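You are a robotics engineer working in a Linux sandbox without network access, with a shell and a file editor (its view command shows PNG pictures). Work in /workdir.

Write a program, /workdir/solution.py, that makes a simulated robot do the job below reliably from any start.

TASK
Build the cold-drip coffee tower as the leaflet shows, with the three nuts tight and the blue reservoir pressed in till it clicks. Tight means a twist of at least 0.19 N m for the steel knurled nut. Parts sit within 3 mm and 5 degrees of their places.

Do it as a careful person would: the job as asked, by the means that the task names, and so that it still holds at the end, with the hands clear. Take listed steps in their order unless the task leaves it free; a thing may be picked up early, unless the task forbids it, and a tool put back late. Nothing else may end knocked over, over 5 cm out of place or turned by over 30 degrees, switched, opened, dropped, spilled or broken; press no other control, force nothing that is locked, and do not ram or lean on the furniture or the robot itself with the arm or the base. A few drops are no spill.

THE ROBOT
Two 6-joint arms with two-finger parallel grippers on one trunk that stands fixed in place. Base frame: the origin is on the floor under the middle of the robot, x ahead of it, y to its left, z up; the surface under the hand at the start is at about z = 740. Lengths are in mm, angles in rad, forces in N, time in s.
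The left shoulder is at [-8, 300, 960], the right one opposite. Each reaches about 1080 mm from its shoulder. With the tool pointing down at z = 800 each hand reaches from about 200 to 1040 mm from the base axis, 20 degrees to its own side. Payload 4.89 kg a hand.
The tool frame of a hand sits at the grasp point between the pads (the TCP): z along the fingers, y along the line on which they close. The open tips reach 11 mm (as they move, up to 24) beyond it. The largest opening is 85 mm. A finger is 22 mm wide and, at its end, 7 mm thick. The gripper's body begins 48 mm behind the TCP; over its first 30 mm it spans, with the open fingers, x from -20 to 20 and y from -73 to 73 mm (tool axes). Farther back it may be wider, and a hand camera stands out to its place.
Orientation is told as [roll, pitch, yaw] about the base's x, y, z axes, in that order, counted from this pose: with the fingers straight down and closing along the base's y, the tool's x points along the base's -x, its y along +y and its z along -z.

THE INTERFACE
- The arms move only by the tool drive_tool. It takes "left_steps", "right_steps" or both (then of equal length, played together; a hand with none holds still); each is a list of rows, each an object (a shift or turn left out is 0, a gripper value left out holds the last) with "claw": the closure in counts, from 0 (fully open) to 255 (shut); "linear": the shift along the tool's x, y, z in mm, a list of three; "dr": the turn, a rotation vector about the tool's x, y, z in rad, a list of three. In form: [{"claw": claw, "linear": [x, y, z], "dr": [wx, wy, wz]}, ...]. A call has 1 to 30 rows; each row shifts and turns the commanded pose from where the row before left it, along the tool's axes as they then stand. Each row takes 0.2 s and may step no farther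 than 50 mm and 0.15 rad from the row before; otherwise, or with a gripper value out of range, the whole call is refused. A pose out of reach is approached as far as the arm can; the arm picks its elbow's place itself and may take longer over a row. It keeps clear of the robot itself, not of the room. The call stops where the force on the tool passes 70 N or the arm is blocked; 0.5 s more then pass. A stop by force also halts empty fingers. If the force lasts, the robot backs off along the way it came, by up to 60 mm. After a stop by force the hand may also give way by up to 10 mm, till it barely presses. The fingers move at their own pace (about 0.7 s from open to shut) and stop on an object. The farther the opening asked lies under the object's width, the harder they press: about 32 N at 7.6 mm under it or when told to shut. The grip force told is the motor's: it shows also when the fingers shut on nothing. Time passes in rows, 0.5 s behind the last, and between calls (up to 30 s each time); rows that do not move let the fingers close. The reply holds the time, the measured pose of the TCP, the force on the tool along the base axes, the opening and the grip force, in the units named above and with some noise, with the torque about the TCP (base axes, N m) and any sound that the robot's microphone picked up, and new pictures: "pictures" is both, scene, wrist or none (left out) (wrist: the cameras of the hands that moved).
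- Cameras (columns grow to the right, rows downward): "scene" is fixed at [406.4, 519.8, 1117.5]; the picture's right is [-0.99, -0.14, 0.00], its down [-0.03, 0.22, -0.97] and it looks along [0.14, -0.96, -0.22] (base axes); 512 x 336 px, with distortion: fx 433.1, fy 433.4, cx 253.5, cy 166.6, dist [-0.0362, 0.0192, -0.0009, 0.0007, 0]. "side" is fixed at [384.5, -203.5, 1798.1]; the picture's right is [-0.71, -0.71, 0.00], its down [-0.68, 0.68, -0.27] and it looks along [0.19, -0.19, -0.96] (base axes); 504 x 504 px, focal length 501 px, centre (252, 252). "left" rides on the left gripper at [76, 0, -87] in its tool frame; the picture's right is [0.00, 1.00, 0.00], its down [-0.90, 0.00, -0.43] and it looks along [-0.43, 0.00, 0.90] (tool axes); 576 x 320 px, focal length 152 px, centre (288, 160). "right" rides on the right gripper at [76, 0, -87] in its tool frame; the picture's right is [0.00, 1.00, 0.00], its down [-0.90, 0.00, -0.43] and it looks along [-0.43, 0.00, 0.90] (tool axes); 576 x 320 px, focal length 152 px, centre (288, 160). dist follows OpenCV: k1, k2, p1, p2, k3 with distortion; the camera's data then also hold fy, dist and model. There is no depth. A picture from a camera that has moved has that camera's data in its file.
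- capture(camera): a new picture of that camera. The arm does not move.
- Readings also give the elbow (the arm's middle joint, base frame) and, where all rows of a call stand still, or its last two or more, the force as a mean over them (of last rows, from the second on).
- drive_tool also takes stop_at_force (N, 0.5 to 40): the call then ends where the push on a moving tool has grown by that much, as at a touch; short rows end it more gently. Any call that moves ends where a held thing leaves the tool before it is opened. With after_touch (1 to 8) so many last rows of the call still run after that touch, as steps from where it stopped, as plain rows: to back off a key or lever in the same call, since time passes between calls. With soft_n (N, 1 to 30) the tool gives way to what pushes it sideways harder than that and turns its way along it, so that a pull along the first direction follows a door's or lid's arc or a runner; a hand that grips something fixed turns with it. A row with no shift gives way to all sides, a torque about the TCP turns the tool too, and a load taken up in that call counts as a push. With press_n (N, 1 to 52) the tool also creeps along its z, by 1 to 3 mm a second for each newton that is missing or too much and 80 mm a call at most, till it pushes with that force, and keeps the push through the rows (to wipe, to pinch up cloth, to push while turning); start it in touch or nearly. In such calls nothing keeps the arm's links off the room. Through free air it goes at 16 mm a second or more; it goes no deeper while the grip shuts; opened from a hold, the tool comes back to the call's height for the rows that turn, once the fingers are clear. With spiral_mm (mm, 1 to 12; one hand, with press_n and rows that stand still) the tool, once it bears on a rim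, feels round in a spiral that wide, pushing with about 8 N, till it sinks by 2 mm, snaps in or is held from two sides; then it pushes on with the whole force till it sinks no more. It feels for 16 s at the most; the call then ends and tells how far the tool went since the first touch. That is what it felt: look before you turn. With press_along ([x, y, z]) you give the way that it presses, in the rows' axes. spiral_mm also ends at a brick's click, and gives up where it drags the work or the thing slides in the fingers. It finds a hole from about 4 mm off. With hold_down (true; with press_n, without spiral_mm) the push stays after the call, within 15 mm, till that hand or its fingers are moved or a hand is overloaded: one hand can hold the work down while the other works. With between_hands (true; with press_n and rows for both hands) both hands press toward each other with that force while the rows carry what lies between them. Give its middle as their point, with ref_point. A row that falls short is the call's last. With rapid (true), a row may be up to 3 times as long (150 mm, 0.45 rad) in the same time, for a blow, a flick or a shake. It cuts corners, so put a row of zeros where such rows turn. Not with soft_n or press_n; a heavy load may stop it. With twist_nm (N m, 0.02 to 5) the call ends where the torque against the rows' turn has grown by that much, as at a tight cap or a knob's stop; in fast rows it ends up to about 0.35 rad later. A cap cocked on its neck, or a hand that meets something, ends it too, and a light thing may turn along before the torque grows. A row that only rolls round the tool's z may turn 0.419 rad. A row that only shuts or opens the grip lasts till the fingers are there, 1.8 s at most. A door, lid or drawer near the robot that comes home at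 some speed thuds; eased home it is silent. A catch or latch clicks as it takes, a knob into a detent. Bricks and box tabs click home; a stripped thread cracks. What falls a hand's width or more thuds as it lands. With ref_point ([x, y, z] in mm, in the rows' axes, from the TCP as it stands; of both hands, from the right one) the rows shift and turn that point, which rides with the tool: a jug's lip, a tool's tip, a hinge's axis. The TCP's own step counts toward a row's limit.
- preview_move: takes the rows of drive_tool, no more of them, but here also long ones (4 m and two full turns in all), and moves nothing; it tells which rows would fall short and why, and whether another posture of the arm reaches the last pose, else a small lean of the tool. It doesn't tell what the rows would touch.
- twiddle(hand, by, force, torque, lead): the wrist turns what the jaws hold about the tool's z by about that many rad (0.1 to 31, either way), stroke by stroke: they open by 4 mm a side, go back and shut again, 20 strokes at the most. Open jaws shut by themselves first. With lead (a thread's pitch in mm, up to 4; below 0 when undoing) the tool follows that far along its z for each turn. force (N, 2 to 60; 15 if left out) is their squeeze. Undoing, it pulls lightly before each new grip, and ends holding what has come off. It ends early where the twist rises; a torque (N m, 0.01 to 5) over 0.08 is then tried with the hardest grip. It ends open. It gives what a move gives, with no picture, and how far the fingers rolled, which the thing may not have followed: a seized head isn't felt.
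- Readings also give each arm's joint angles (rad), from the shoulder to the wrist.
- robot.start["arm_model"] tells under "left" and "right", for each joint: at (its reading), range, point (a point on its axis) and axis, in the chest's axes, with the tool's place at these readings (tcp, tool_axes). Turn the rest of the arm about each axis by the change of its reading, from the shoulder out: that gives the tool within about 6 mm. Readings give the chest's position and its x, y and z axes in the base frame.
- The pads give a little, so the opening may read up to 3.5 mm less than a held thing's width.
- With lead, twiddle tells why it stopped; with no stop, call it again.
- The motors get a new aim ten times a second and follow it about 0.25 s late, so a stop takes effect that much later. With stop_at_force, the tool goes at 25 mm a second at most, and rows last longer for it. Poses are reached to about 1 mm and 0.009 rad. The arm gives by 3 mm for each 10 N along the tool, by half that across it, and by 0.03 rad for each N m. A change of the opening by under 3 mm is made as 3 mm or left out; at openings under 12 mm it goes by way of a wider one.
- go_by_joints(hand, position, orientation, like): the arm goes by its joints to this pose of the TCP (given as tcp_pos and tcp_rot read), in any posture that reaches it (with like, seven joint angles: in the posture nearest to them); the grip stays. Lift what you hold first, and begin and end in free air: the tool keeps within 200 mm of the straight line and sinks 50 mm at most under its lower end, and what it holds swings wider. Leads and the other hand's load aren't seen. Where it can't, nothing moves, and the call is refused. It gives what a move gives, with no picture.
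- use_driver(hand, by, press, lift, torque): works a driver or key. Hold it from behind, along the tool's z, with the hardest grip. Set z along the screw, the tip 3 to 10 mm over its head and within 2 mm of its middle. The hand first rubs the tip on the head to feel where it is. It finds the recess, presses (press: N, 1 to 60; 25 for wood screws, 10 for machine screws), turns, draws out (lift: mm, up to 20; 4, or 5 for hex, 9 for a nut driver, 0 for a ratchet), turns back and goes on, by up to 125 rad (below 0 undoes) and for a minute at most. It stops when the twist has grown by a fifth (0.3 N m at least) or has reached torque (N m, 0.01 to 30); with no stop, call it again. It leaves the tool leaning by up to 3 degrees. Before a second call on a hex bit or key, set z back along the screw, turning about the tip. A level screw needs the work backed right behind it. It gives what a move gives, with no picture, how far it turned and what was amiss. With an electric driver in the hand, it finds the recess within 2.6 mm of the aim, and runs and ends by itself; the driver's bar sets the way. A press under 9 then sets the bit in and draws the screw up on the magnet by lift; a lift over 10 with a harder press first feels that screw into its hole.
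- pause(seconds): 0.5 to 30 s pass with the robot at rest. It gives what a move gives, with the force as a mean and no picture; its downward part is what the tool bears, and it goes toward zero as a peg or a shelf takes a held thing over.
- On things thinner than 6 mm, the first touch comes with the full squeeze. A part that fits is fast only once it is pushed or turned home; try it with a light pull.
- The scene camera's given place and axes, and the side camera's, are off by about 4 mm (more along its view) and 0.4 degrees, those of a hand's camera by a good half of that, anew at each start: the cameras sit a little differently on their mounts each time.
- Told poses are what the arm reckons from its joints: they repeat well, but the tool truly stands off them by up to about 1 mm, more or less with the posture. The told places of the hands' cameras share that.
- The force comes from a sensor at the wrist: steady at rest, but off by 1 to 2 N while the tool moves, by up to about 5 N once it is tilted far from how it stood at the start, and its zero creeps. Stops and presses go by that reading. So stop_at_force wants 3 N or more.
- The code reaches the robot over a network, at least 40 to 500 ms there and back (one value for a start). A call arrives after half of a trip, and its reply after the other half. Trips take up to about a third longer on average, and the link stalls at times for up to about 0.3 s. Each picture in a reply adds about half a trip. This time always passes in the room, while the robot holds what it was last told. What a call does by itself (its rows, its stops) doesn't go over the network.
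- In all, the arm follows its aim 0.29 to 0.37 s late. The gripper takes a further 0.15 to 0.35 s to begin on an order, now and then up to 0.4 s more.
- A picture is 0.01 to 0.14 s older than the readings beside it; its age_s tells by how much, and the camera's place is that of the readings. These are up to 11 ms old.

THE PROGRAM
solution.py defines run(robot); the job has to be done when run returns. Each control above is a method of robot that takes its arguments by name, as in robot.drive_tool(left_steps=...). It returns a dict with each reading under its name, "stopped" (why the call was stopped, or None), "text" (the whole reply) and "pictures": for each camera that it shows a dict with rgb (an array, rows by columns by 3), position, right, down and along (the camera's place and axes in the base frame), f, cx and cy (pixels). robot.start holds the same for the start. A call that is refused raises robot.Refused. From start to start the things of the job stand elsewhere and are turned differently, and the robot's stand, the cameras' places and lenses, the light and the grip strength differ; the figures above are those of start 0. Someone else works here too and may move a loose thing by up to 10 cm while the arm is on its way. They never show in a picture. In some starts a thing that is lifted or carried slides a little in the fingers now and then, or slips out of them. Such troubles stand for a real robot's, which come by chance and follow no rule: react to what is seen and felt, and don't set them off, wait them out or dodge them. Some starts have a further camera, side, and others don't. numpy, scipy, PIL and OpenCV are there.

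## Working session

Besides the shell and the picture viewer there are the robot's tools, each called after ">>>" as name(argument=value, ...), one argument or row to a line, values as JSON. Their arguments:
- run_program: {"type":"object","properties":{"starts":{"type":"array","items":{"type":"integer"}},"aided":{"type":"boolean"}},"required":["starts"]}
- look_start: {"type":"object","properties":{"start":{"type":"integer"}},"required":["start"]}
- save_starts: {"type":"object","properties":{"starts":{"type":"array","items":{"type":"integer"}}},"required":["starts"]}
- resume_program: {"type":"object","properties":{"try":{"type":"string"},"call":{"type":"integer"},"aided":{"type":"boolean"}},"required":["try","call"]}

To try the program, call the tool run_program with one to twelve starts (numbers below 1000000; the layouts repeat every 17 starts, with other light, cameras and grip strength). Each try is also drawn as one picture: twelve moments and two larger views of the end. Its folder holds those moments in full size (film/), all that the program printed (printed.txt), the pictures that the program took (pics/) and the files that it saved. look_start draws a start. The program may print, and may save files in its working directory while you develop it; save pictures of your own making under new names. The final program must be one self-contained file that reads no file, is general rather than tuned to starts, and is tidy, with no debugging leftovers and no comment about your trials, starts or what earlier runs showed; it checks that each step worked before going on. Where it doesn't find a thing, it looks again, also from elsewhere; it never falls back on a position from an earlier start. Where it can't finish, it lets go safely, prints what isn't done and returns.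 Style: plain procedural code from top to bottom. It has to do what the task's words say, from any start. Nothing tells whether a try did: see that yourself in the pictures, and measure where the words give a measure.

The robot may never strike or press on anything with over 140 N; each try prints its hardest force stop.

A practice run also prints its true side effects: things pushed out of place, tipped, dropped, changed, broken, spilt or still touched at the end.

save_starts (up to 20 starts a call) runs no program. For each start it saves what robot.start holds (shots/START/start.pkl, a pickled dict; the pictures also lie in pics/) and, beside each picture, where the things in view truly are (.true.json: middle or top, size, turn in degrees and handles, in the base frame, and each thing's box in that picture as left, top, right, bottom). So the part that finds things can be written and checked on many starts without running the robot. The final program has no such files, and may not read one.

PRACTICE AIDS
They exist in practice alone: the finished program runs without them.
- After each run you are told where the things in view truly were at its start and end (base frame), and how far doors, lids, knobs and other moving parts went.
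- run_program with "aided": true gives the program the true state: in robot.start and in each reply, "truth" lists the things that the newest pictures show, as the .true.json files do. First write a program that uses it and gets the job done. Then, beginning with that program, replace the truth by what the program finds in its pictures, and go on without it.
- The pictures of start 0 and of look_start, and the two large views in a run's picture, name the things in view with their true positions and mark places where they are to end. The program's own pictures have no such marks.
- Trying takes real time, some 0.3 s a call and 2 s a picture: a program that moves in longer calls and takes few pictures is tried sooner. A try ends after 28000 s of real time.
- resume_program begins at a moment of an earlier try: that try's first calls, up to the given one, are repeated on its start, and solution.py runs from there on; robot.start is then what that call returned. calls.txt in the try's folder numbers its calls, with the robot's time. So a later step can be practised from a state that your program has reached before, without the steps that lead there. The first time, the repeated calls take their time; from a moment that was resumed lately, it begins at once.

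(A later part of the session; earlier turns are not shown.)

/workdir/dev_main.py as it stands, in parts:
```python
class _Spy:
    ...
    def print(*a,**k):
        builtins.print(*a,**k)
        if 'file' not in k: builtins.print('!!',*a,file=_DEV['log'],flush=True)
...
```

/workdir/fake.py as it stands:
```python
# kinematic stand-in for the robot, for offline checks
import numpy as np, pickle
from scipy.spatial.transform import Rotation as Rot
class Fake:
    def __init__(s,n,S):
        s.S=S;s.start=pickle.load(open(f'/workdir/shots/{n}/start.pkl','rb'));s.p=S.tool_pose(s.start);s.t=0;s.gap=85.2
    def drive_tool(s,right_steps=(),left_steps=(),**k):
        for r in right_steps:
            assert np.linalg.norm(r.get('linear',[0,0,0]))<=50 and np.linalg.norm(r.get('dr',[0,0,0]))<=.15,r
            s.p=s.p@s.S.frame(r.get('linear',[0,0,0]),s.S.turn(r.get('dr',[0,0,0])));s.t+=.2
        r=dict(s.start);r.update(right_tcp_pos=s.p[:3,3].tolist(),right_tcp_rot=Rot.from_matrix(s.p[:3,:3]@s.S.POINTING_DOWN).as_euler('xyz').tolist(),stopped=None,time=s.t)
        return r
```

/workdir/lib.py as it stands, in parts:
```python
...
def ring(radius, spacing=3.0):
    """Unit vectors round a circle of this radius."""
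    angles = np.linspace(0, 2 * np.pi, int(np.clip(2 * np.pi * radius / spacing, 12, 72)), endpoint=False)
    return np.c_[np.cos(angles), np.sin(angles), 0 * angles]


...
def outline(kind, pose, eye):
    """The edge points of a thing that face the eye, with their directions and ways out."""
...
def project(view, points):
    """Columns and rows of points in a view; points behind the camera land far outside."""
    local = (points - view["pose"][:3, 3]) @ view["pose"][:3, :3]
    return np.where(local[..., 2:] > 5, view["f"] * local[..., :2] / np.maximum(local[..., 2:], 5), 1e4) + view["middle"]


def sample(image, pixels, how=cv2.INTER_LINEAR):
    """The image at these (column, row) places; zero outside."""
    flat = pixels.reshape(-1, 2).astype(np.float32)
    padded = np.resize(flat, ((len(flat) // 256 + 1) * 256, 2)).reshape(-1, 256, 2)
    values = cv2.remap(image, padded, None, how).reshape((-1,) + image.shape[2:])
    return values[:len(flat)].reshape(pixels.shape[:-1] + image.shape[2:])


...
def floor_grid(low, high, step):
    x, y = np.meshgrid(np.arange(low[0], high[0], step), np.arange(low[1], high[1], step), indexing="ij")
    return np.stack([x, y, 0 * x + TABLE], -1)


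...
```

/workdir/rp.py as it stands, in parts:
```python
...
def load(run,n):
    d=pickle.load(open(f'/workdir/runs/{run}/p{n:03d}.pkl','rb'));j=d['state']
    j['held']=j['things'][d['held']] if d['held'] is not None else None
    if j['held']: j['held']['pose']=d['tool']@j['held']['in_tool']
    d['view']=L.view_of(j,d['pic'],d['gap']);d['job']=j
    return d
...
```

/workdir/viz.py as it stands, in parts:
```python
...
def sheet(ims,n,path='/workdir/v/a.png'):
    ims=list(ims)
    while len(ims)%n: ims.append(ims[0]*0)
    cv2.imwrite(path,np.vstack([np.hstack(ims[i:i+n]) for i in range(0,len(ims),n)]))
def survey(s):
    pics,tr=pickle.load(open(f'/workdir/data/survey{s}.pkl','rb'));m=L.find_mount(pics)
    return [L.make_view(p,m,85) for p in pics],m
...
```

View /workdir/runs/016_start15/film.png

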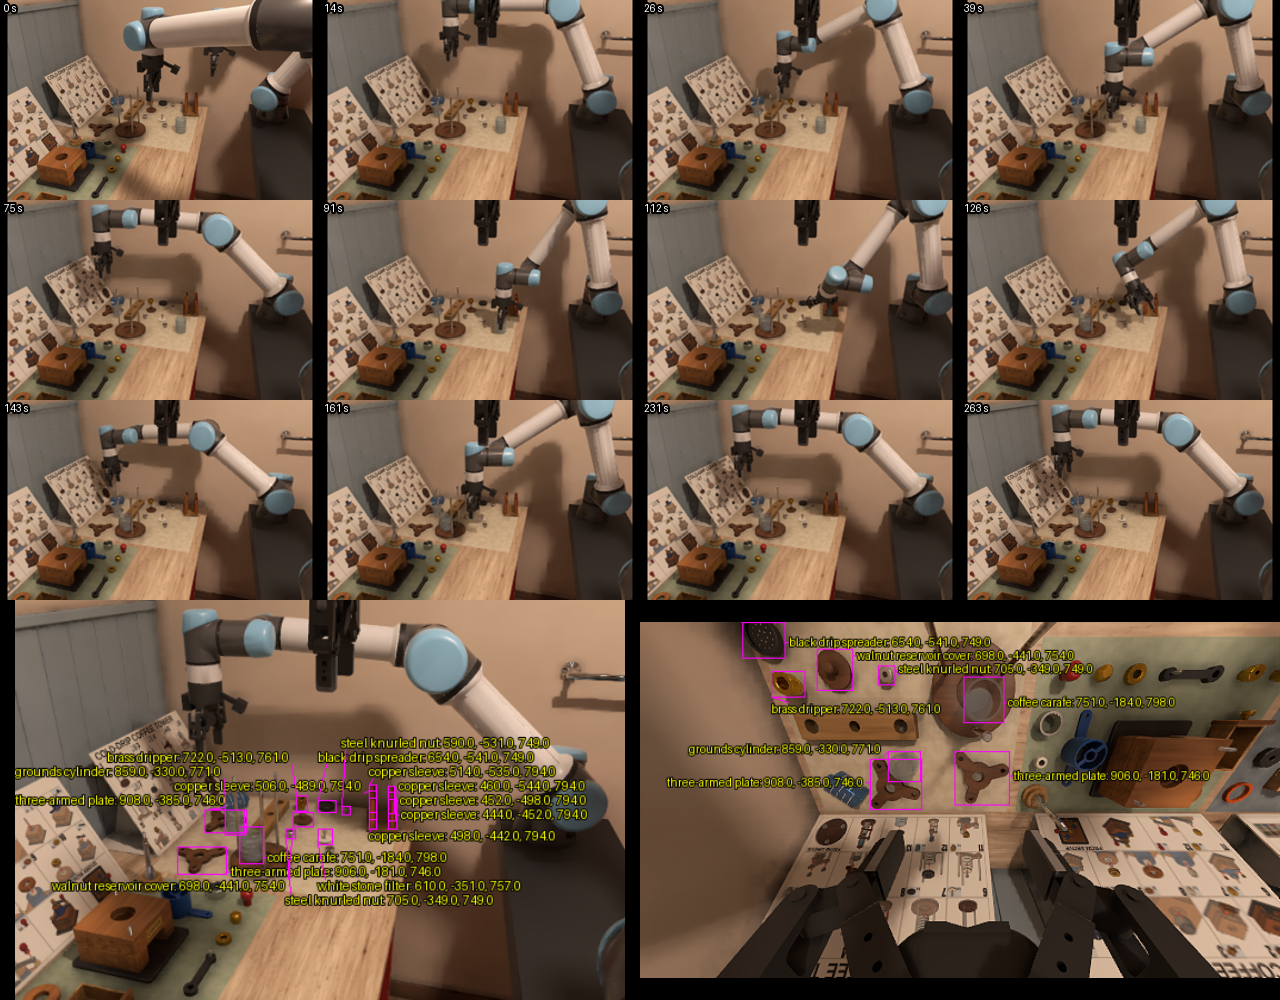

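```bash
cd /workdir && for d in runs/01[0-6]*; do echo "== $d: $(grep -c 'final\|park' $d/log.txt 2>/dev/null) picks; last $(tail -1 $d/calls.txt)"; grep -h '^!!' $d/log.txt 2>/dev/null | cut -c1-110 | sort | uniq -c | grep -v CRASH; grep -h 'in hand.*\] \[' $d/log.txt 2>/dev/null | awk '$4-$3>0.1' | cut -c1-100; done; cat viz.py; cat tfind.py; cat tfake.py | head -50; wc -l fake.py
```

```text
== runs/010_start0:  picks; last 261 61.1 s preview_move
== runs/011_start12: 25 picks; last 2031 3240.5 s capture
      1 !! filter: stopped in row 12 (right hand): the held thing left the tool; the commanded pose is now the measure
      7 !! plate: the plate finds no way in
      1 !! plate: the plate is not where it was
      5 !! sleeve: the sleeve finds no way in
  in hand 0.68 0.83 [ 0.5 -0.   0.2] [ 0.8  0.1 -0.3] [-0.009  0.032  0.   ]
  in hand 0.38 0.65 [-0.7 -0.  -0.9] [ 1.3 -0.  -6.6] [-0.001 -0.1   -0.   ]
  in hand 0.42 0.67 [-0.7  0.1 -0.8] [ 1.1  0.  -6.1] [-0.002 -0.093 -0.001]
== runs/012_start12: 12 picks; last 434 821.2 s capture
      1 !! sleeve: the sleeve finds no way in
      1 !! spreader: something is in the way to the spreader
      3 !! spreader: the spreader is not where it was
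  in hand 0.64 0.76 [ 0.  -0.2  0. ] [-0.2 -0.2 -1.5] [-0.001  0.014  0.   ]
  in hand 0.66 0.80 [-0.  -0.1 -0. ] [-1.4 -0.1 -1.2] [-0.001  0.023  0.   ]
  in hand 0.59 0.74 [ 0.  0. -0.] [-4.   0.1 -5. ] [0.    0.069 0.   ]
  in hand 0.68 0.84 [-0.  0. -0.] [ 3.5  0.  -3.2] [ 0.    -0.021 -0.   ]
  in hand 0.48 0.64 [ 0.  -0.  -0.1] [ 0.4  0.9 -3.8] [-0.019  0.011  0.001]
== runs/012_start7: 13 picks; last 382 734.1 s capture
      1 !! plate: stopped in row 10 (right hand): the held thing left the tool; the commanded pose is now the measured
      1 !! spreader: something is in the way to the spreader
      2 !! spreader: the fingers met something at the spreader
      1 !! spreader: the spreader is not where it was
  in hand 0.58 0.71 [-0.1  0.1 -0. ] [ 0.2  0.1 -1.2] [-0.009  0.033 -0.   ]
  in hand 0.70 0.80 [ 0.   0.1 -0.3] [ 0.  -2.1 -2.5] [-0.042  0.     0.   ]
  in hand 0.69 0.80 [-0.1 -0.  -0.1] [ 0.3  0.2 -0.9] [ 0.003 -0.004  0.   ]
  in hand 0.67 0.84 [-0.  0. -0.] [ 0.5  0.3 -1.1] [ 0.003 -0.006  0.   ]
== runs/013_start12: 0 picks; last 61 77.0 s drive_tool
== runs/014_start12: 8 picks; last 387 728.0 s drive_tool
      1 !! plate: no clear way
      1 !! plate: the fingers met something at the plate
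      1 !! plate: the plate does not go down
      1 !! sleeve: the sleeve finds no way in
  in hand 1.11 1.22 [0.3 0.2 0.5] [ 5.1  5.  -0.9] -0.296
== runs/014_start15: 7 picks; last 355 820.1 s capture
      1 !! cylinder: the cylinder does not go down
      1 !! cylinder: the cylinder finds no way in
  in hand 0.58 0.69 [-0.8  0.  -0.7] [  1.1   0.  -19.5] -0.011
  in hand 0.67 0.84 [-0.1  0.  -0. ] [ 0.1  0.1 -2.8] -0.02
== runs/014_start7: 9 picks; last 536 936.5 s capture
      1 !! plate: stopped in row 5 (right hand): the held thing left the tool; the commanded pose is now the measured 
      1 !! plate: the plate finds no way in
      1 !! plate: the tower is not seen where it should be
      2 !! sleeve: the sleeve finds no way in
  in hand 0.45 0.75 [ 0.2 -0.   0.4] [  0.6  -0.1 -13.6] -0.004
  in hand 0.64 0.79 [ 0.1  0.  -0. ] [-0.3  0.  -7.7] -0.016
  in hand 0.97 1.17 [ 0.  -0.2  0.1] [ 0.  -7.  -1.6] -0.297
  in hand 1.25 1.37 [0.1 0.  0.1] [-1.5 -0.9  1.8] 0.115
  in hand 1.20 1.31 [ 0. -0. -0.] [ 1.5  0.8 -2.4] -0.01
== runs/014_start9: 8 picks; last 486 872.9 s capture
      1 !! sleeve: stopped in row 5 (right hand): the held thing left the tool; the commanded pose is now the measured
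      3 !! sleeve: the sleeve finds no way in
      1 !! sleeve: the sleeve is not where it was
  in hand 1.13 1.27 [-0.2 -0.1 -0. ] [-0.6  1.2  1.4] 0.018
== runs/015_start12:  picks; last 354 653.6 s capture
== runs/016_start12: 20 picks; last 595 1706.8 s capture
  in hand 0.28 0.60 [-0.3 -0.1 -0.1] [ 0.6 -0.  -9.5] -0.005
  in hand 0.61 0.98 [0.1 0.  0.1] [ 0.5  0.2 -5.2] -0.002
== runs/016_start15: 1 picks; last 72 262.6 s drive_tool
      4 !! carafe: no grip on a carafe is free
      1 !! carafe: stopped in row 14 (right hand): the held thing left the tool; the commanded pose is now the measure
== runs/016_start7: 17 picks; last 523 1587.6 s drive_tool
      4 !! dripper: no grip on a dripper is free
      1 !! dripper: stopped in row 4 (right hand): the held thing left the tool; the commanded pose is now the measure
  in hand 0.62 0.96 [0. 0. 0.] [ 0.1  0.1 -1.9] -0.003
== runs/016_start9: 21 picks; last 653 1854.9 s capture
  in hand 0.96 1.06 [ 0.7 -0.4  0. ] [ 1.1 -0.6  0.2] -0.018
  in hand 0.26 0.73 [0.2 0.1 0.2] [0.5 0.1 1.4] -0.0
  in hand 0.90 1.07 [-0.   0.1 -0.3] [ 0.6 -0.  -6.1] -0.003
import numpy as np,cv2,pickle,sys
sys.path.insert(0,'/workdir')
import lib as L
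np.set_printoptions(precision=2,suppress=True,linewidth=200)
def tile(view,things,centre,size=330,span=None,gain=1.4,text=''):
    p=L.project(view,np.array(centre,float));d=np.linalg.norm(centre-view['pose'][:3,3])
    half=(span or 50)*view['f']/max((centre-view['pose'][:3,3])@view['pose'][:3,2],20);k=size/2/half
    A=np.array([[k,0,size/2-k*p[0]],[0,k,size/2-k*p[1]]])
    im=cv2.convertScaleAbs(cv2.warpAffine(view['rgb'][:,:,::-1].copy(),A,(size,size),flags=cv2.INTER_CUBIC),alpha=gain)
    for kind,pose in things:
        P=L.outline(kind,pose,view['pose'][:3,3])[0];P=P[L.in_sight(view,P,[])]
        for q in L.project(view,P)@A[:,:2].T+A[:,2]:
            if abs(q).max()<5000: cv2.circle(im,(int(q[0]*8),int(q[1]*8)),9,(0,255,0),-1,cv2.LINE_AA,3)
    cv2.putText(im,text,(3,14),0,.45,(255,255,0),1)
    return im
def sheet(ims,n,path='/workdir/v/a.png'):
    ims=list(ims)
    while len(ims)%n: ims.append(ims[0]*0)
    cv2.imwrite(path,np.vstack([np.hstack(ims[i:i+n]) for i in range(0,len(ims),n)]))
def survey(s):
    pics,tr=pickle.load(open(f'/workdir/data/survey{s}.pkl','rb'));m=L.find_mount(pics)
    return [L.make_view(p,m,85) for p in pics],m
def whole(view,things,k=2,gain=1.3):
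    im=cv2.convertScaleAbs(cv2.resize(view['rgb'][:,:,::-1].copy(),None,fx=k,fy=k,interpolation=cv2.INTER_CUBIC),alpha=gain)
    for kind,pose in things:
        P=L.outline(kind,pose,view['pose'][:3,3])[0];P=P[L.in_sight(view,P,[])]
        for q in (L.project(view,P)+.5)*k-.5: cv2.circle(im,(int(q[0]*8),int(q[1]*8)),6,(0,255,0),-1,cv2.LINE_AA,3)
    return im
from label import *
import time,os
def find_all(V,log=True):
    t=time.time()
    mat=L.mat_colour(V[:3],(450,-560),(780,-250))
    for v in V[:3]: L.tell_materials(v,mat)
    fl=L.floor_grid((380,-480),(920,0),4)
    tw=L.search(V[:3],['tower'],fl,np.ones(fl.shape[:2]),[])[0]
    T=tw['pose'];mat=L.mat_colour(V,T[:2,3]+[-300,-370],T[:2,3]+[240,85])
    for v in V: L.tell_materials(v,mat,T[:3,3])
    T2,sc=L.locate(V,'tower',T,[])
    fl=L.floor_grid(T[:2,3]+[-360,-410],T[:2,3]+[280,200],4);rel=fl-T[:3,3]
    al=L.on_bench(T[:3,3],fl)
    F=L.search(V,L.KIT,fl,al,[dict(kind='tower',pose=T2)])
    return [dict(kind='tower',pose=T2,score=sc,all=[],first=tw['score'])]+F,time.time()-t
if __name__=='__main__':
  for s in map(int,sys.argv[1:]):
    V,m=survey(s);F,t=find_all(V);TT=truth_things(tr.truth(s));txt=''
    for f in F:
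        e=min([L.differs(f['kind'],f['pose'],p) for k,p in TT if k==f['kind']]+[999])
        others=[sc for p,sc in f['all'] if all(L.differs(f['kind'],p,g['pose'])>8 for g in F if g['kind']==f['kind'])]
        tilt=np.degrees(np.arccos(min(f['pose'][2,2],1)))
        
        if f['score']>.85 and f['score']-max(others+[0])>.15 and not 3<e<999 and tilt<.1: continue
        txt+=f" {f['kind'][:3]} {f['score']:.2f}/{max(others+[0]):.2f}"+(f" e{e:.0f}" if 3<e<999 else '')+(f" t{tilt:.0f} z{L.lowest(f['kind'],f['pose'])-740:.0f}" if tilt>.1 else '')+';'
    print(s,f'{t:.0f}s',len(F),txt,flush=True)
    pickle.dump([(f['kind'],f['pose']) for f in F],open(f'data/found{s}.pkl','wb'))
    cv2.imwrite(f'v/f{s}.png',np.vstack([whole(V[i],[(f['kind'],f['pose']) for f in F],k=1.6) [:330,100:820] for i in (4,6)]))
import sys,pickle,numpy as np,time
import solution as S
from fake import Fake
from viz import survey
s=0;F=pickle.load(open(f'data/found{s}.pkl','rb'));th=[dict(kind=k,pose=p,score=1) for k,p in F];th[0]['placed']=True
r=Fake(0,S);job=dict(robot=r,reply=r.start,things=th,held=None)
S.move(job,S.frame([600,-330,1080],S.tool_axes(0,0)))
for x,y,z,yaw,lean in S.SURVEY: print([round(S.clearance(S.frame(th[0]['pose'][:3,3]+[x,y,z+h],S.tool_axes(yaw,lean)),S.hand_balls(85),S.solids_of(job))[0]) for h in (0,60,140)],end='')
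for t in th[3:9]:
    t0=time.time();c=S.middle_of(t['kind'],t['pose']);P=S.viewpoints(job,c,4)
    for p in P: S.travel(job,p)
    print(t['kind'],[np.round((p@S.CAMERA)[:3,3]-c).tolist() for p in P],round(time.time()-t0,1),round(r.t))
12 fake.py
```

```bash
cd /workdir && for s in 12 7 9 15; do ls -l --time-style=full-iso runs/016_start$s/ | awk '{print $7,$9}' | grep -E 'p000|p050|p100|state0|state17|calls|film.png|solution' | tr '\n' ' '; echo; done; nproc; cat runs/016_start12/calls.txt | awk '{print $4}' | sort | uniq -c; python3 - <<'E'
import numpy as np
L=[l.split() for l in open('/workdir/runs/016_start12/calls.txt') if l[0].isdigit()]
t=np.array([float(l[1]) for l in L]);d=np.diff(t)
for k in set(l[3] for l in L):
    m=np.array([l[3]==k for l in L[1:]]);print(k,m.sum(),d[m].sum().round())
print([(i+2,L[i+1][3][:3],round(x)) for i,x in enumerate(d) if x>9])
E
```

```text
00:00:00.000000000 calls.txt 00:00:00.000000000 film.png 21:18:20.060247554 p000.pkl 21:29:21.519409347 p050.pkl 21:48:53.892115222 p100.pkl 21:18:13.465062987 solution.py 21:19:45.527556685 state0.pkl 22:08:39.300763602 state17.pkl 
00:00:00.000000000 calls.txt 00:00:00.000000000 film.png 21:18:22.534756054 p000.pkl 21:29:25.010715024 p050.pkl 21:48:36.839267485 p100.pkl 21:18:15.514125143 solution.py 21:19:41.866706877 state0.pkl 
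00:00:00.000000000 calls.txt 00:00:00.000000000 film.png 21:18:23.076760062 p000.pkl 21:31:34.563404617 p050.pkl 21:52:45.930768289 p100.pkl 21:18:15.664753221 solution.py 21:19:44.547699615 state0.pkl 22:14:44.636958521 state17.pkl 
00:00:00.000000000 calls.txt 00:00:00.000000000 film.png 21:18:23.287768053 p000.pkl 21:18:15.138262564 solution.py 21:19:52.949877764 state0.pkl 
2
    138 capture
    448 drive_tool
      9 twiddle
drive_tool 447 1176.0
twiddle 9 498.0
capture 138 29.0
[(28, 'dri', 30), (435, 'twi', 63), (436, 'twi', 61), (437, 'twi', 45), (460, 'twi', 63), (461, 'twi', 61), (462, 'twi', 44), (502, 'twi', 64), (503, 'twi', 62), (504, 'twi', 34)]
```

```bash
cd /workdir && for r in 011_start12 012_start7 014_start7 014_start9; do echo "== $r"; grep -B7 -A9 'left the tool' runs/$r/log.txt | cut -c1-150 | grep -v '  pic'; done; cat fake.py; cat label.py | head -40; cat tr.py
```

```text
== 011_start12
  in hand 0.43 0.46 [ 0.8 -0.1  0.1] [ 2.8 -0.1  1.1] [ 0.    -0.106 -0.   ]
  receiver 0.56 [ 0.9 -0.6  0.5]
  entered 0 0
  feel [ 0.  -0.4  4.9] [ 0.3 -0.4  0.5] stopped in row 8 (right hand): the force on the tool changed by as much as was asked; the commanded pose now 
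  seat -1.1 [ 734.7 -195.5  841.9]
== step 6 call 193
filter final 0 10/5 [ 559. -360.  740.] t=388
!! filter: stopped in row 12 (right hand): the held thing left the tool; the commanded pose is now the measured one
search bar1.25 rac0.99 res1.15t90 spr1.10 dri1.11 sle1.02 sle1.01 sle1.00 pla1.23 cov1.21 nut1.01 nut0.87 fil1.01 nut0.93 []
filter final 0 10/5 [ 559. -360.  740.] t=416
  confirm 0.67 0.72 [ 0.6  0.3 -0.1]
== 012_start7
  tower 0.62 [-0.   0.8 -0.9] [ 0.003 -0.002 -0.003]
plate final -15 10/10 [ 780. -478.  740.] t=356
  confirm 0.80 0.73 [-0.3  0.   0.3]
  confirm 0.73 0.72 [0.  0.1 0.1]
  grip gap 28.0 of 28.0 [-0.11 -0.25  0.9 ] [-0.1 -0.4  1.1]
!! plate: stopped in row 10 (right hand): the held thing left the tool; the commanded pose is now the measured one
search bar1.28 rac0.99 res1.11t90 spr1.07 dri1.04 sle1.05 sle0.99 sle0.93 pla1.20 cov1.21 cyl0.92 fil1.07 nut1.04 nut1.00 nut0.95 pla1.05t17 []
cylinder park 0 10/10 [ 774. -377.  740.] t=402
  confirm 0.57 0.81 [-0.6  0.6 -0.3]
== 014_start7
  tower 0.65 [-1.4 -0.8  0.2] [-0.002 -0.    -0.01 ]
plate final -15 10/10 [ 780. -478.  740.] t=654
  confirm 0.81 0.81 0.76 [ 0.3 -0.3  0.1] [ 0.3 -0.3  0.2]
  confirm 0.77 0.77 0.80 [ 0.2 -0.1 -0.1] [ 0.4 -0.4 -0.9]
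  grip gap 28.0 of 28.0 [-0.41 -0.32  0.99]
!! plate: stopped in row 5 (right hand): the held thing left the tool; the commanded pose is now the measured one
search bar1.27 rac0.99 res1.18t90 spr1.16 dri1.12 sle1.08 sle0.98 pla1.20 cov1.25 cyl0.95 fil1.07 nut1.02 nut1.00 nut0.97 sle1.11t90 pla1.20 []
plate final -30 5/10 [ 764. -463.  740.] t=699
  confirm 0.82 0.82 0.76 [0.2 0.2 0.1] [0.2 0.  0.9]
== 014_start9
== step 3 call 462
sleeve final 38 10/8 [ 261. -496.  752.] t=816
  confirm 0.54 0.57 0.89 [-0.2  0.2 -0. ] [-2.1 -1.  -1.9]
  confirm 0.55 0.64 0.92 [-0.3  0.   0.1] [-2.4 -1.2 -0.4]
  grip gap 14.8 of 16 [-1.05  0.34  1.18]
!! sleeve: stopped in row 5 (right hand): the held thing left the tool; the commanded pose is now the measured one
  RESYNC [23.255  0.996]
  RESYNC [31.845  0.664]
search bar1.15 rac0.93 res1.06t90 spr1.12 dri1.14 sle1.04 sle1.03 pla1.22 pla1.21 cov1.21 cyl0.82 fil0.94 nut1.00 nut0.94 nut0.84 sle1.09 sle1.09 []
sleeve final 38 10/8 [ 260. -495.  752.] t=863
# kinematic stand-in for the robot, for offline checks
import numpy as np, pickle
from scipy.spatial.transform import Rotation as Rot
class Fake:
    def __init__(s,n,S):
        s.S=S;s.start=pickle.load(open(f'/workdir/shots/{n}/start.pkl','rb'));s.p=S.tool_pose(s.start);s.t=0;s.gap=85.2
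    def drive_tool(s,right_steps=(),left_steps=(),**k):
        for r in right_steps:
            assert np.linalg.norm(r.get('linear',[0,0,0]))<=50 and np.linalg.norm(r.get('dr',[0,0,0]))<=.15,r
            s.p=s.p@s.S.frame(r.get('linear',[0,0,0]),s.S.turn(r.get('dr',[0,0,0])));s.t+=.2
        r=dict(s.start);r.update(right_tcp_pos=s.p[:3,3].tolist(),right_tcp_rot=Rot.from_matrix(s.p[:3,:3]@s.S.POINTING_DOWN).as_euler('xyz').tolist(),stopped=None,time=s.t)
        return r
from viz import *
import tr
K={'coffee carafe':'carafe','copper sleeve':'sleeve','three-armed plate':'plate','grounds cylinder':'cylinder','white stone filter':'filter','black drip spreader':'spreader','brass dripper':'dripper','walnut reservoir cover':'cover','steel knurled nut':'nut'}
def truth_things(T):
    out=[]
    for t in T:
        k=K.get(t['name'])
        if k is None or t['tilt']>5: continue
        p=L.spun(L.frame([*t['centre'][:2],t['foot_top_z'][0]]),t['yaw']+90)
        if k=='plate': p=p@L.frame([-14,0,0])
        out.append((k,p))
    return out
def ids(view,things,grow=0):
    h,w=view['open'].shape;u,v=np.meshgrid(np.arange(w),np.arange(h))
    P=L.carry(view['pose'],np.stack([(u-view['middle'][0])/view['f'],(v-view['middle'][1])/view['f'],0*u+1],-1))
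    eye=view['pose'][:3,3];best=np.full((h,w),np.inf);I=np.full((h,w),-1)
    for i,(k,p) in enumerate(things):
        uv=L.project(view,L.carry(p,L.CREASES[k][:,0]));uv=uv[uv[:,0]<5000]
        if not len(uv): continue
        a=np.clip(uv.min(0)-5,0,[w,h]).astype(int);b=np.clip(uv.max(0)+5,0,[w,h]).astype(int);sl=np.s_[a[1]:b[1],a[0]:b[0]]
        for s in L.solids_at(k,p):
            d=L.first_hit(s,eye,P[sl],grow);m=d<best[sl];best[sl][m]=d[m];I[sl][m]=i
    ground=eye+(P-eye)*((740-eye[2])/np.minimum((P-eye)[...,2:],-1e-3))
    return I,ground
if __name__=='__main__':
    TW=pickle.load(open('towers.pkl','rb'));R={}
    for s in range(17):
        V,m=survey(s);T=tr.truth(s)
        car=[t for t in T if 'carafe' in t['name']][0]['centre']
        tw=TW[min(TW,key=lambda k:np.hypot(k[0]-car[0],k[1]-car[1]))]
        tw,sc=L.fit(V,'tower',L.frame([tw[0],tw[1],740]),L.SLIDING,reaches=(8,5,3,2))
        bar,sb=L.fit(V,'bar',L.spun(L.shifted(tw,[55,-222,0]),90),L.SLIDING,reaches=(8,5,3,2))
        th=[('tower',tw),('bar',bar)];txt=''
        for k,p in truth_things(T):
            q,c=L.fit(V,k,p,L.SLIDING);th.append((k,q));txt+=f" {k[:3]}{np.round(q[:2,3]-p[:2,3],1)}{c:.2f}" if k!='sleeve' else ''
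        print(s,tw[:2,3],round(np.degrees(np.arctan2(tw[1,0],tw[0,0])),1),round(sc,2),'bar',bar[:2,3]-tw[:2,3],round(sb,2),txt.replace('  ',' '))
        R[s]=th
    pickle.dump(R,open('labels.pkl','wb'))
import json,glob,pickle,sys
def truth(s):
    out={}
    for f in sorted(glob.glob(f'/workdir/shots/{s}/pics/*.true.json')):
        for t in json.load(open(f))['things']:
            out[(t['name'],tuple(t['centre']))]={k:v for k,v in t.items() if k!='box'}
    return sorted(out.values(),key=lambda t:t['name'])
if __name__=='__main__':
    for s in map(int,sys.argv[1:]):
        d=pickle.load(open(f'/workdir/shots/{s}/start.pkl','rb'))
        print('==',s,d['left_tcp_pos'],d['right_tcp_pos'],d['right_tcp_rot'],list(d['pictures']),d['chest position'])
        for t in truth(s):
            if t['name']!='copper sleeve' : print('  ',*[v for v in t.values()])
```

```bash
cd /workdir && cat > tmap.py <<'E'
from viz import *
ims=[]
for s in map(int,sys.argv[1:]):
    V,m=survey(s);F=pickle.load(open(f'data/found{s}.pkl','rb'));T=F[0][1][:3,3]
    best=min(V,key=lambda v:np.linalg.norm(v['pose'][:2,3]-T[:2]-[0,120]))
    g=L.floor_grid(T[:2]+[-200,-60],T[:2]+[300,360],1.2)[::-1,::-1]
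    im=cv2.convertScaleAbs(L.sample(best['rgb'],L.project(best,g))[...,::-1].copy(),alpha=1.4)
    cv2.putText(im,f"{s} {np.round(best['pose'][:3,3]-T)}",(3,14),0,.45,(255,255,0),1)
    cv2.rectangle(im,(0,0),(int((360-118)/1.2),int(385/1.2)),(0,255,0),1)
    ims.append(im)
sheet(ims,4)
E
python3 tmap.py 0 1 4 5 9 11 13 16
```

```text
(no output)
```

View /workdir/v/a.png

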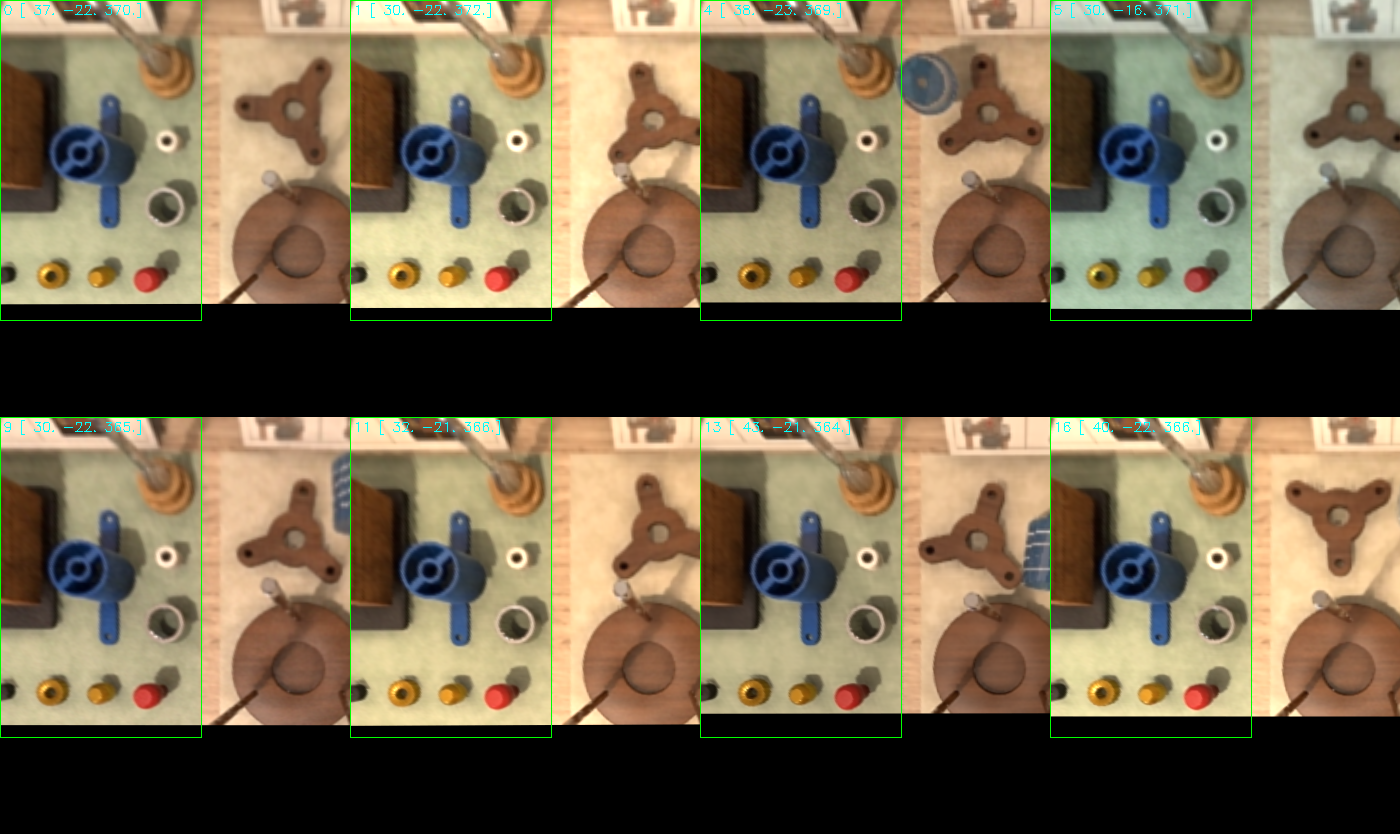

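```bash
cd /workdir && cat > tnb.py <<'E'
from viz import *
ims=[]
s=4;V,m=survey(s);F=pickle.load(open(f'data/found{s}.pkl','rb'));T=F[0][1][:3,3]
def draw(im,v,P,k,o,c):
    for q in (L.project(v,T+P)+.5-o)*k-.5:
        if abs(q).max()<5000: cv2.circle(im,(int(q[0]*8),int(q[1]*8)),6,c,-1,cv2.LINE_AA,3)
for v in sorted(V,key=lambda v:np.linalg.norm(v['pose'][:2,3]-T[:2]-[100,120]))[:4]:
    c=L.project(v,T+[160,150,60]);o=np.clip(np.round(c-[85,60]),0,[576-170,320-120]).astype(int);k=4
    im=cv2.convertScaleAbs(cv2.resize(v['rgb'][o[1]:o[1]+120,o[0]:o[0]+170,::-1].copy(),None,fx=k,fy=k,interpolation=cv2.INTER_CUBIC),alpha=1.3)
    draw(im,v,np.array([[212,158,z] for z in range(0,181,20)]),k,o,(0,255,0))
    draw(im,v,np.array([[212,158,0]])+28*L.ring(28),k,o,(0,255,0))
    draw(im,v,np.array([[x,130,z] for x in range(-85,260,10) for z in (0,35)]),k,o,(0,0,255))
    draw(im,v,np.array([[x,195,z] for x in range(-85,260,10) for z in (70,)]),k,o,(255,0,255))
    P=L.outline('reservoir',dict(F)['reservoir'],v['pose'][:3,3])[0]-T;draw(im,v,P,k,o,(0,255,255))
    ims.append(im)
sheet(ims,2)
E
python3 tnb.py
```

```text
(no output)
```

View /workdir/v/a.png

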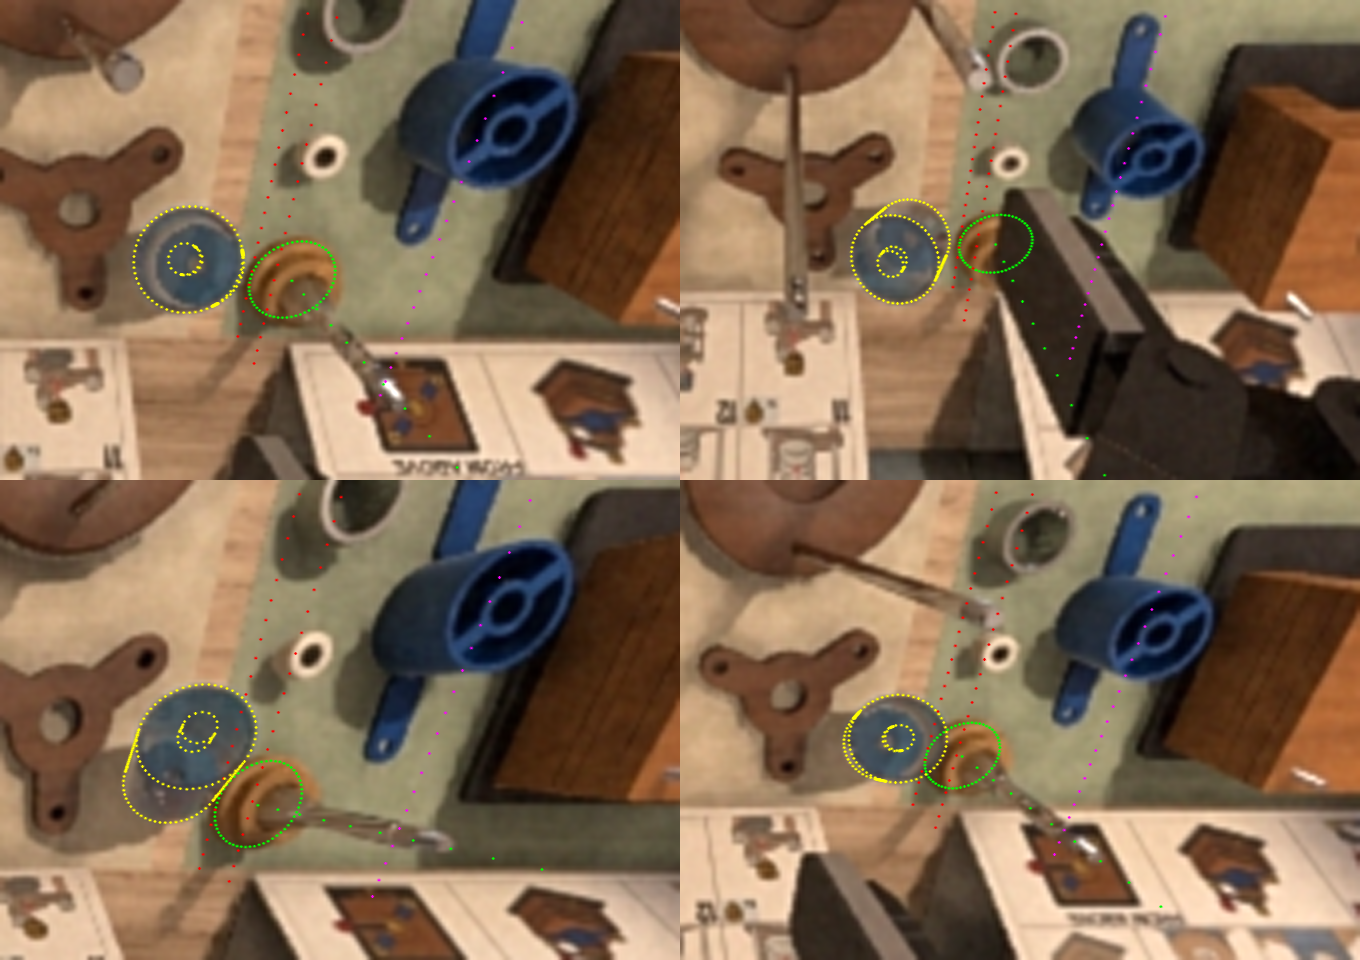

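```bash
cd /workdir && for s in 9 12 7; do ./lg 016_start$s 4 4 1500; ./lg 016_start$s 11 11 1000; done; ./lg 016_start9 12 12 1700; ./lg 016_start9 15 17 3500
```

```text
# 4 call 157 p36 p37 p38; tw .61 [-1.1 -.4 1.2] [.002 -.005 -0];plate final -15 10/10 [694 -407 740] t=377 p39; cf .77 .80 .73 [-.1 1.1 .3] p40; cf .74 .76 .70 [-.2 1.5 .5]; grip gap 28.0 of 28.0 [-.61 .22 1.02] p41; ih .82 .85 [-.1 -.1 1.2] p42; ih .63 .62 [0 .1 .1]; tw .68 [.5 .8 .6] [.001 -.001 -.007] p43; ih .67 .67 [0 0 .1]; tw .66 [.1 -.3 .7] [-.001 -.001 -.001];[.6 .3 -4.6];d109.2T;d109.5T [-.2 -1];d109.4T;d109.1T [-1 -.3];d109.0T;d109.2T;d109.3T [.2 -3.3];d109.5T;d106.7T;d106.4T;d105.9T;d106.1T [-2.5 -1.5];d95.4 [-.7 -.3];d70.8 [.7 -2];d45.3;d21.3 [1.1 1.8];d3.6;d1.1T; seat [-.1 -.3 1.1]; opened 34.0 [-.5 .63 .91] p44; tw .64 [.3 -.2 .7] [.002 -.002 .007]; seated .69 .33 [0 -.1 .3] TRUE [12.9 -.5 0] t0;


# 11 call 422 p85 p86 p87; tw .43 [-.2 .6 1] [.001 -.003 -.008]; tw .43 [-.2 .6 1] [.001 -.003 -.008];plate final -30 8/10 [684 -189 740] t=902 p88; cf .73 .75 .71 [-.6 -.7 .1] p89; cf .63 .73 .69 [-.7 -.6 .4] [-1.2 0 3]; grip gap 28.0 of 28.0 [-.98 -.88 .06] p90; ih .83 .90 [0 0 .6] [.1 -.2 2.8] -.059 p91; ih .68 .73 [0 .2 .1]; tw .61 [.7 0 .5] [-.002 -.001 .002] p92; ih .72 .82 [0 .2 .2] [-.1 0 2.1] -.046; tw .61 [.2 -.1 .5] [-.002 -.002 -0];[-.8 .1 -6.3];d4.3 [.9 .4];d.6T [.2 .9]; seat [.4 -.3 .6]; opened 33.6 [-.19 1.19 1.63] p93; tw .67 [.3 .2 .9] [0 -.002 -.004]; seated .70 .41 [-.1 -.2 .7] TRUE [-7.8 11.3 0] t0;


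# 4 call 160 p36 p37 p38; tw .60 [.2 -.2 .1] [.001 -.001 .007];plate final -15 10/10 [882 -202 740] t=366 p39; cf .78 .79 .75 [0 -.1 .1] p40; cf .72 .74 .71 [-.1 .1 .1]; grip gap 27.9 of 28.0 [.53 .51 .64] p41; ih .87 .90 [0 0 .4] p42; ih .61 .62 [0 .1 .1]; tw .68 [0 .9 .4] [.001 .001 -.003] p43; ih .61 .61 [0 .1 -0]; tw .66 [-.3 -.2 .3] [-.001 .002 -.001];[-.6 .2 -6.1];d88.9;d64.1;d38.6;d13.5;d4.4;d.3T; seat [-.4 -.6 .3]; opened 33.5 [-.06 -.14 .2] p44; tw .69 [-.2 -.3 .3] [.001 -.002 -.004]; seated .72 .37 [.1 -.2 .1] TRUE [-6.6 11.2 0] t0;


# 11 call 384 p85 p86 p87; tw .44 [-.1 -.4 -.2] [-.001 0 .008]; tw .44 [-.1 -.4 -.2] [-.001 0 .008];plate final 0 10/10 [889 -363 740] t=825 p88; cf .76 .76 .76 [-.1 -.1 0] p89; cf .69 .69 .72 [-.1 0 .1]; grip gap 27.9 of 28.0 [-.14 -.05 -.01] p90; ih .83 .82 [-.1 .1 0] p91; ih .75 .76 [-.1 0 -.1]; tw .62 [0 -.2 .2] [-.001 -.002 -.007] p92; ih .67 .67 [-.1 .1 0]; tw .63 [.1 .1 .4] [0 -.002 -.002];[.3 -.3 -5.6];d3.5;d.5T [-.4 1]; seat [.2 .3 .5]; opened 33.5 [-.17 .39 .03] p93; tw .62 [.1 .9 .1] [.004 0 .005]; seated .65 .56 [.1 .1 -.1] TRUE [-6.6 11.2 0] t0;


# 4 call 163 p36 p37 p38; tw .66 [-.7 -.2 -.1] [-.001 -.001 -.01];plate final -15 10/10 [780 -478 740] t=353 p39; cf .80 .81 .75 [0 -.1 .1] p40; cf .72 .72 .71 [.1 0 .1]; grip gap 28.0 of 28.0 [-.31 -.23 .71] p41; ih .82 .82 [-.2 .3 .2] p42; ih .64 .66 [0 .1 -0]; tw .69 [-.1 -1.6 -.1] [.001 .001 -.004] p43; ih .62 .64 [0 0 0]; tw .67 [-.3 .2 -.1] [.001 .001 .002];[-.2 .5 .5];[.7 .4 1.4];[-1.2 -.6 -4.7];d91.1 [1.5 .4];d65.4;d40.4;d15.8;d3.3;d2.2T; seat [-1.4 1.3 2.2]; opened 33.5 [-.01 -.47 .63] p44; tw .66 [-.2 .4 -.3] [-.002 .001 .002]; seated .63 .28 [-.4 -.1 -.3] TRUE [12.7 .3 0] t0;


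# 11 call 389 p85 p86 p87; tw .47 [-.4 -.3 -.1] [-.002 .001 -.008]; tw .47 [-.4 -.3 -.1] [-.002 .001 -.008];plate final -15 10/10 [784 -301 740] t=779 p88; cf .77 .77 .76 [.1 .9 -0] p89; cf .69 .70 .75 [0 .8 .1]; grip gap 28.0 of 28.0 [-.16 .31 1.11] p90; ih .86 .88 [-.5 0 .4] p91; ih .81 .82 [-.1 .1 .1]; tw .68 [.4 .3 .4] [0 .003 .002] p92; ih .84 .85 [0 0 -0]; tw .68 [-.1 0 .5] [-.001 .002 .001];[-.7 -.2 -6.4];d12.7T;d2.6;d.6T; seat [-.4 .4 .6]; opened 34.0 [-.37 .47 .88] p93; tw .70 [.2 0 -.7] [-.002 .001 .004]; seated .71 .72 [.1 .1 -.2] TRUE [13.6 .8 -0] t0;


# 12 call 456;nut final 0 10/10 [387 -430 740] t=964 p94; cf .66 .66 .50 [.1 -.1 0] p95; cf .56 .58 .56 [.3 -.2 0]; grip gap 24.8 of 24.6 [-.13 -.64 .24] p96; ih .65 .64 [.3 -.2 .2] p97; ih .61 .61 [0 0 -0]; tw .64 [.6 0 .7] [-.001 -.001 -.001] p98; ih .65 .66 [0 0 0]; tw .66 [.1 -.2 1.3] [.001 -.002 -.001]; seat [.3 -.4 1.2]; twiddle [589.6 -194.7 995] None right_mean force: [.07, -.71, .44] | right_moment: [.07, -.01, -.01] | right_finger_gap: 38.0 | fingers rolled: 18.5 | strokes: 7; twiddle [589.8 -194.4 993.3] None right_mean force: [.65, -.67, .08] | right_moment: [.13, -.05, -.02] | right_finger_gap: 37.6 | fingers rolled: 15.708 | strokes: 6; twiddle [589.6 -194.9 993] the twist at the wrist rose to the torque asked for right_mean force: [-.16, -.75, .28] | right_moment: [.16, -.01, -.03] | right_finger_gap: 37.6 | fingers rolled: 6.615 | strokes: 5 | stopped: the twist at the wrist rose to the torque asked for; opened 30.4 [-.16 -.77 .29] p99; tw .64 [.8 -.1 .8] [0 -.002 -.001]; seated .69 .62 [-.3 .2 -0] TRUE [-.7 .1 0] t0;


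# 15 call 565;dripper final 15 10/10 [543 -439 742] t=1673 p120; cf .72 .72 .74 [-.1 -.4 -0] p121; cf .70 .70 .72 [-.3 -.4 -.1]; grip gap 33.6 of 34 [.16 -.96 .07] p122; ih .81 .87 [.3 -.1 -0] [1.7 -.4 -.2] -.032 p123; ih .83 .92 [.1 0 0] [1.2 .3 0] -.024; tw .57 [-.7 -.1 1.6] [0 -.003 -.007]; receiver .64 [0 .1 .2] p124; ih .87 .93 [.1 0 0] [1 .3 -.1] -.023; tw .57 [.3 0 1.9] [0 -.004 .001]; receiver .62 [.1 .1 .1];[.6 -.3 -5.8];d3.1;d.0T; seat [1 .3 0]; opened 40.4 [.16 -1.3 -.29] p125; tw .57 [.6 0 1] [.002 -.003 .004]; seated .76 .62 [.5 .5 .9] TRUE [-.2 .9 0] t0;
# 16 call 591 p126 p127 p128 p129;search bar1.17 rac0.94 cov1.26 res0.87t90 [];reservoir final 70 10/10 [678 -261 768] t=1747 p130; cf .71 .71 .78 [1.1 -.2 0] p131; cf .77 .78 .80 [1.1 0 .3]; grip gap 55.6 of 56 [-.45 -.62 .22] p132; ih .89 .90 [.2 0 .2] p133; ih .76 .77 [0 0 -0]; tw .47 [-.4 1 1.6] [-.001 -.001 .007]; receiver .65 [.4 0 .5] p134; ih .77 .76 [0 0 0]; tw .42 [.4 .3 1] [0 -.001 0]; receiver .66 [.4 -.6 1.2];[1.2 -.1 -4.3];d3.7;d1.7T; seat [1.2 .4 1.7]; press [530.3 -195.2 993.3] None right_mean force: [1.2, -2.57, 26.73] | right_moment: [.14, -.03, .12] | right_finger_gap: 55.6 | heard: snap; opened 62.4 [.68 -1.94 -.83] p135; tw .29 [.9 .1 .2] [.001 0 -.002]; seated .73 .83 [-.9 -.8 1.8] ;
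# 17 call 628;cover final -15 10/10 [291 -300 740] t=1806 p136; cf .78 .78 .87 [-.2 -.3 -0] p137; cf .74 .74 .87 [.1 -.6 -0]; grip gap 17.6 of 17.6 [-.44 -1.29 .12] p138; ih .90 1.07 [0 .1 -.3] [.6 0 -6.1] -.003 p139; ih .94 .94 [0 .1 0]; tw .46 [.5 -.1 -.1] [-.004 .002 .002]; receiver .78 [-.5 -1.4 -.3] p140; ih .91 .91 [0 .1 0]; tw .47 [-.1 -1.2 -.1] [-.003 -.002 -.005]; receiver .77 [.4 -.5 -.3];[0 .3 -3.8];d-.2T; seat [.3 -.1 -.2]; opened 23.6 [-.44 -.95 .58] p141; tw .38 [-.2 -.4 .1] [-.001 -.002 -.003]; seated .68 .26 [1 -.2 .3] TRUE [-.5 0 .5] t0;
```

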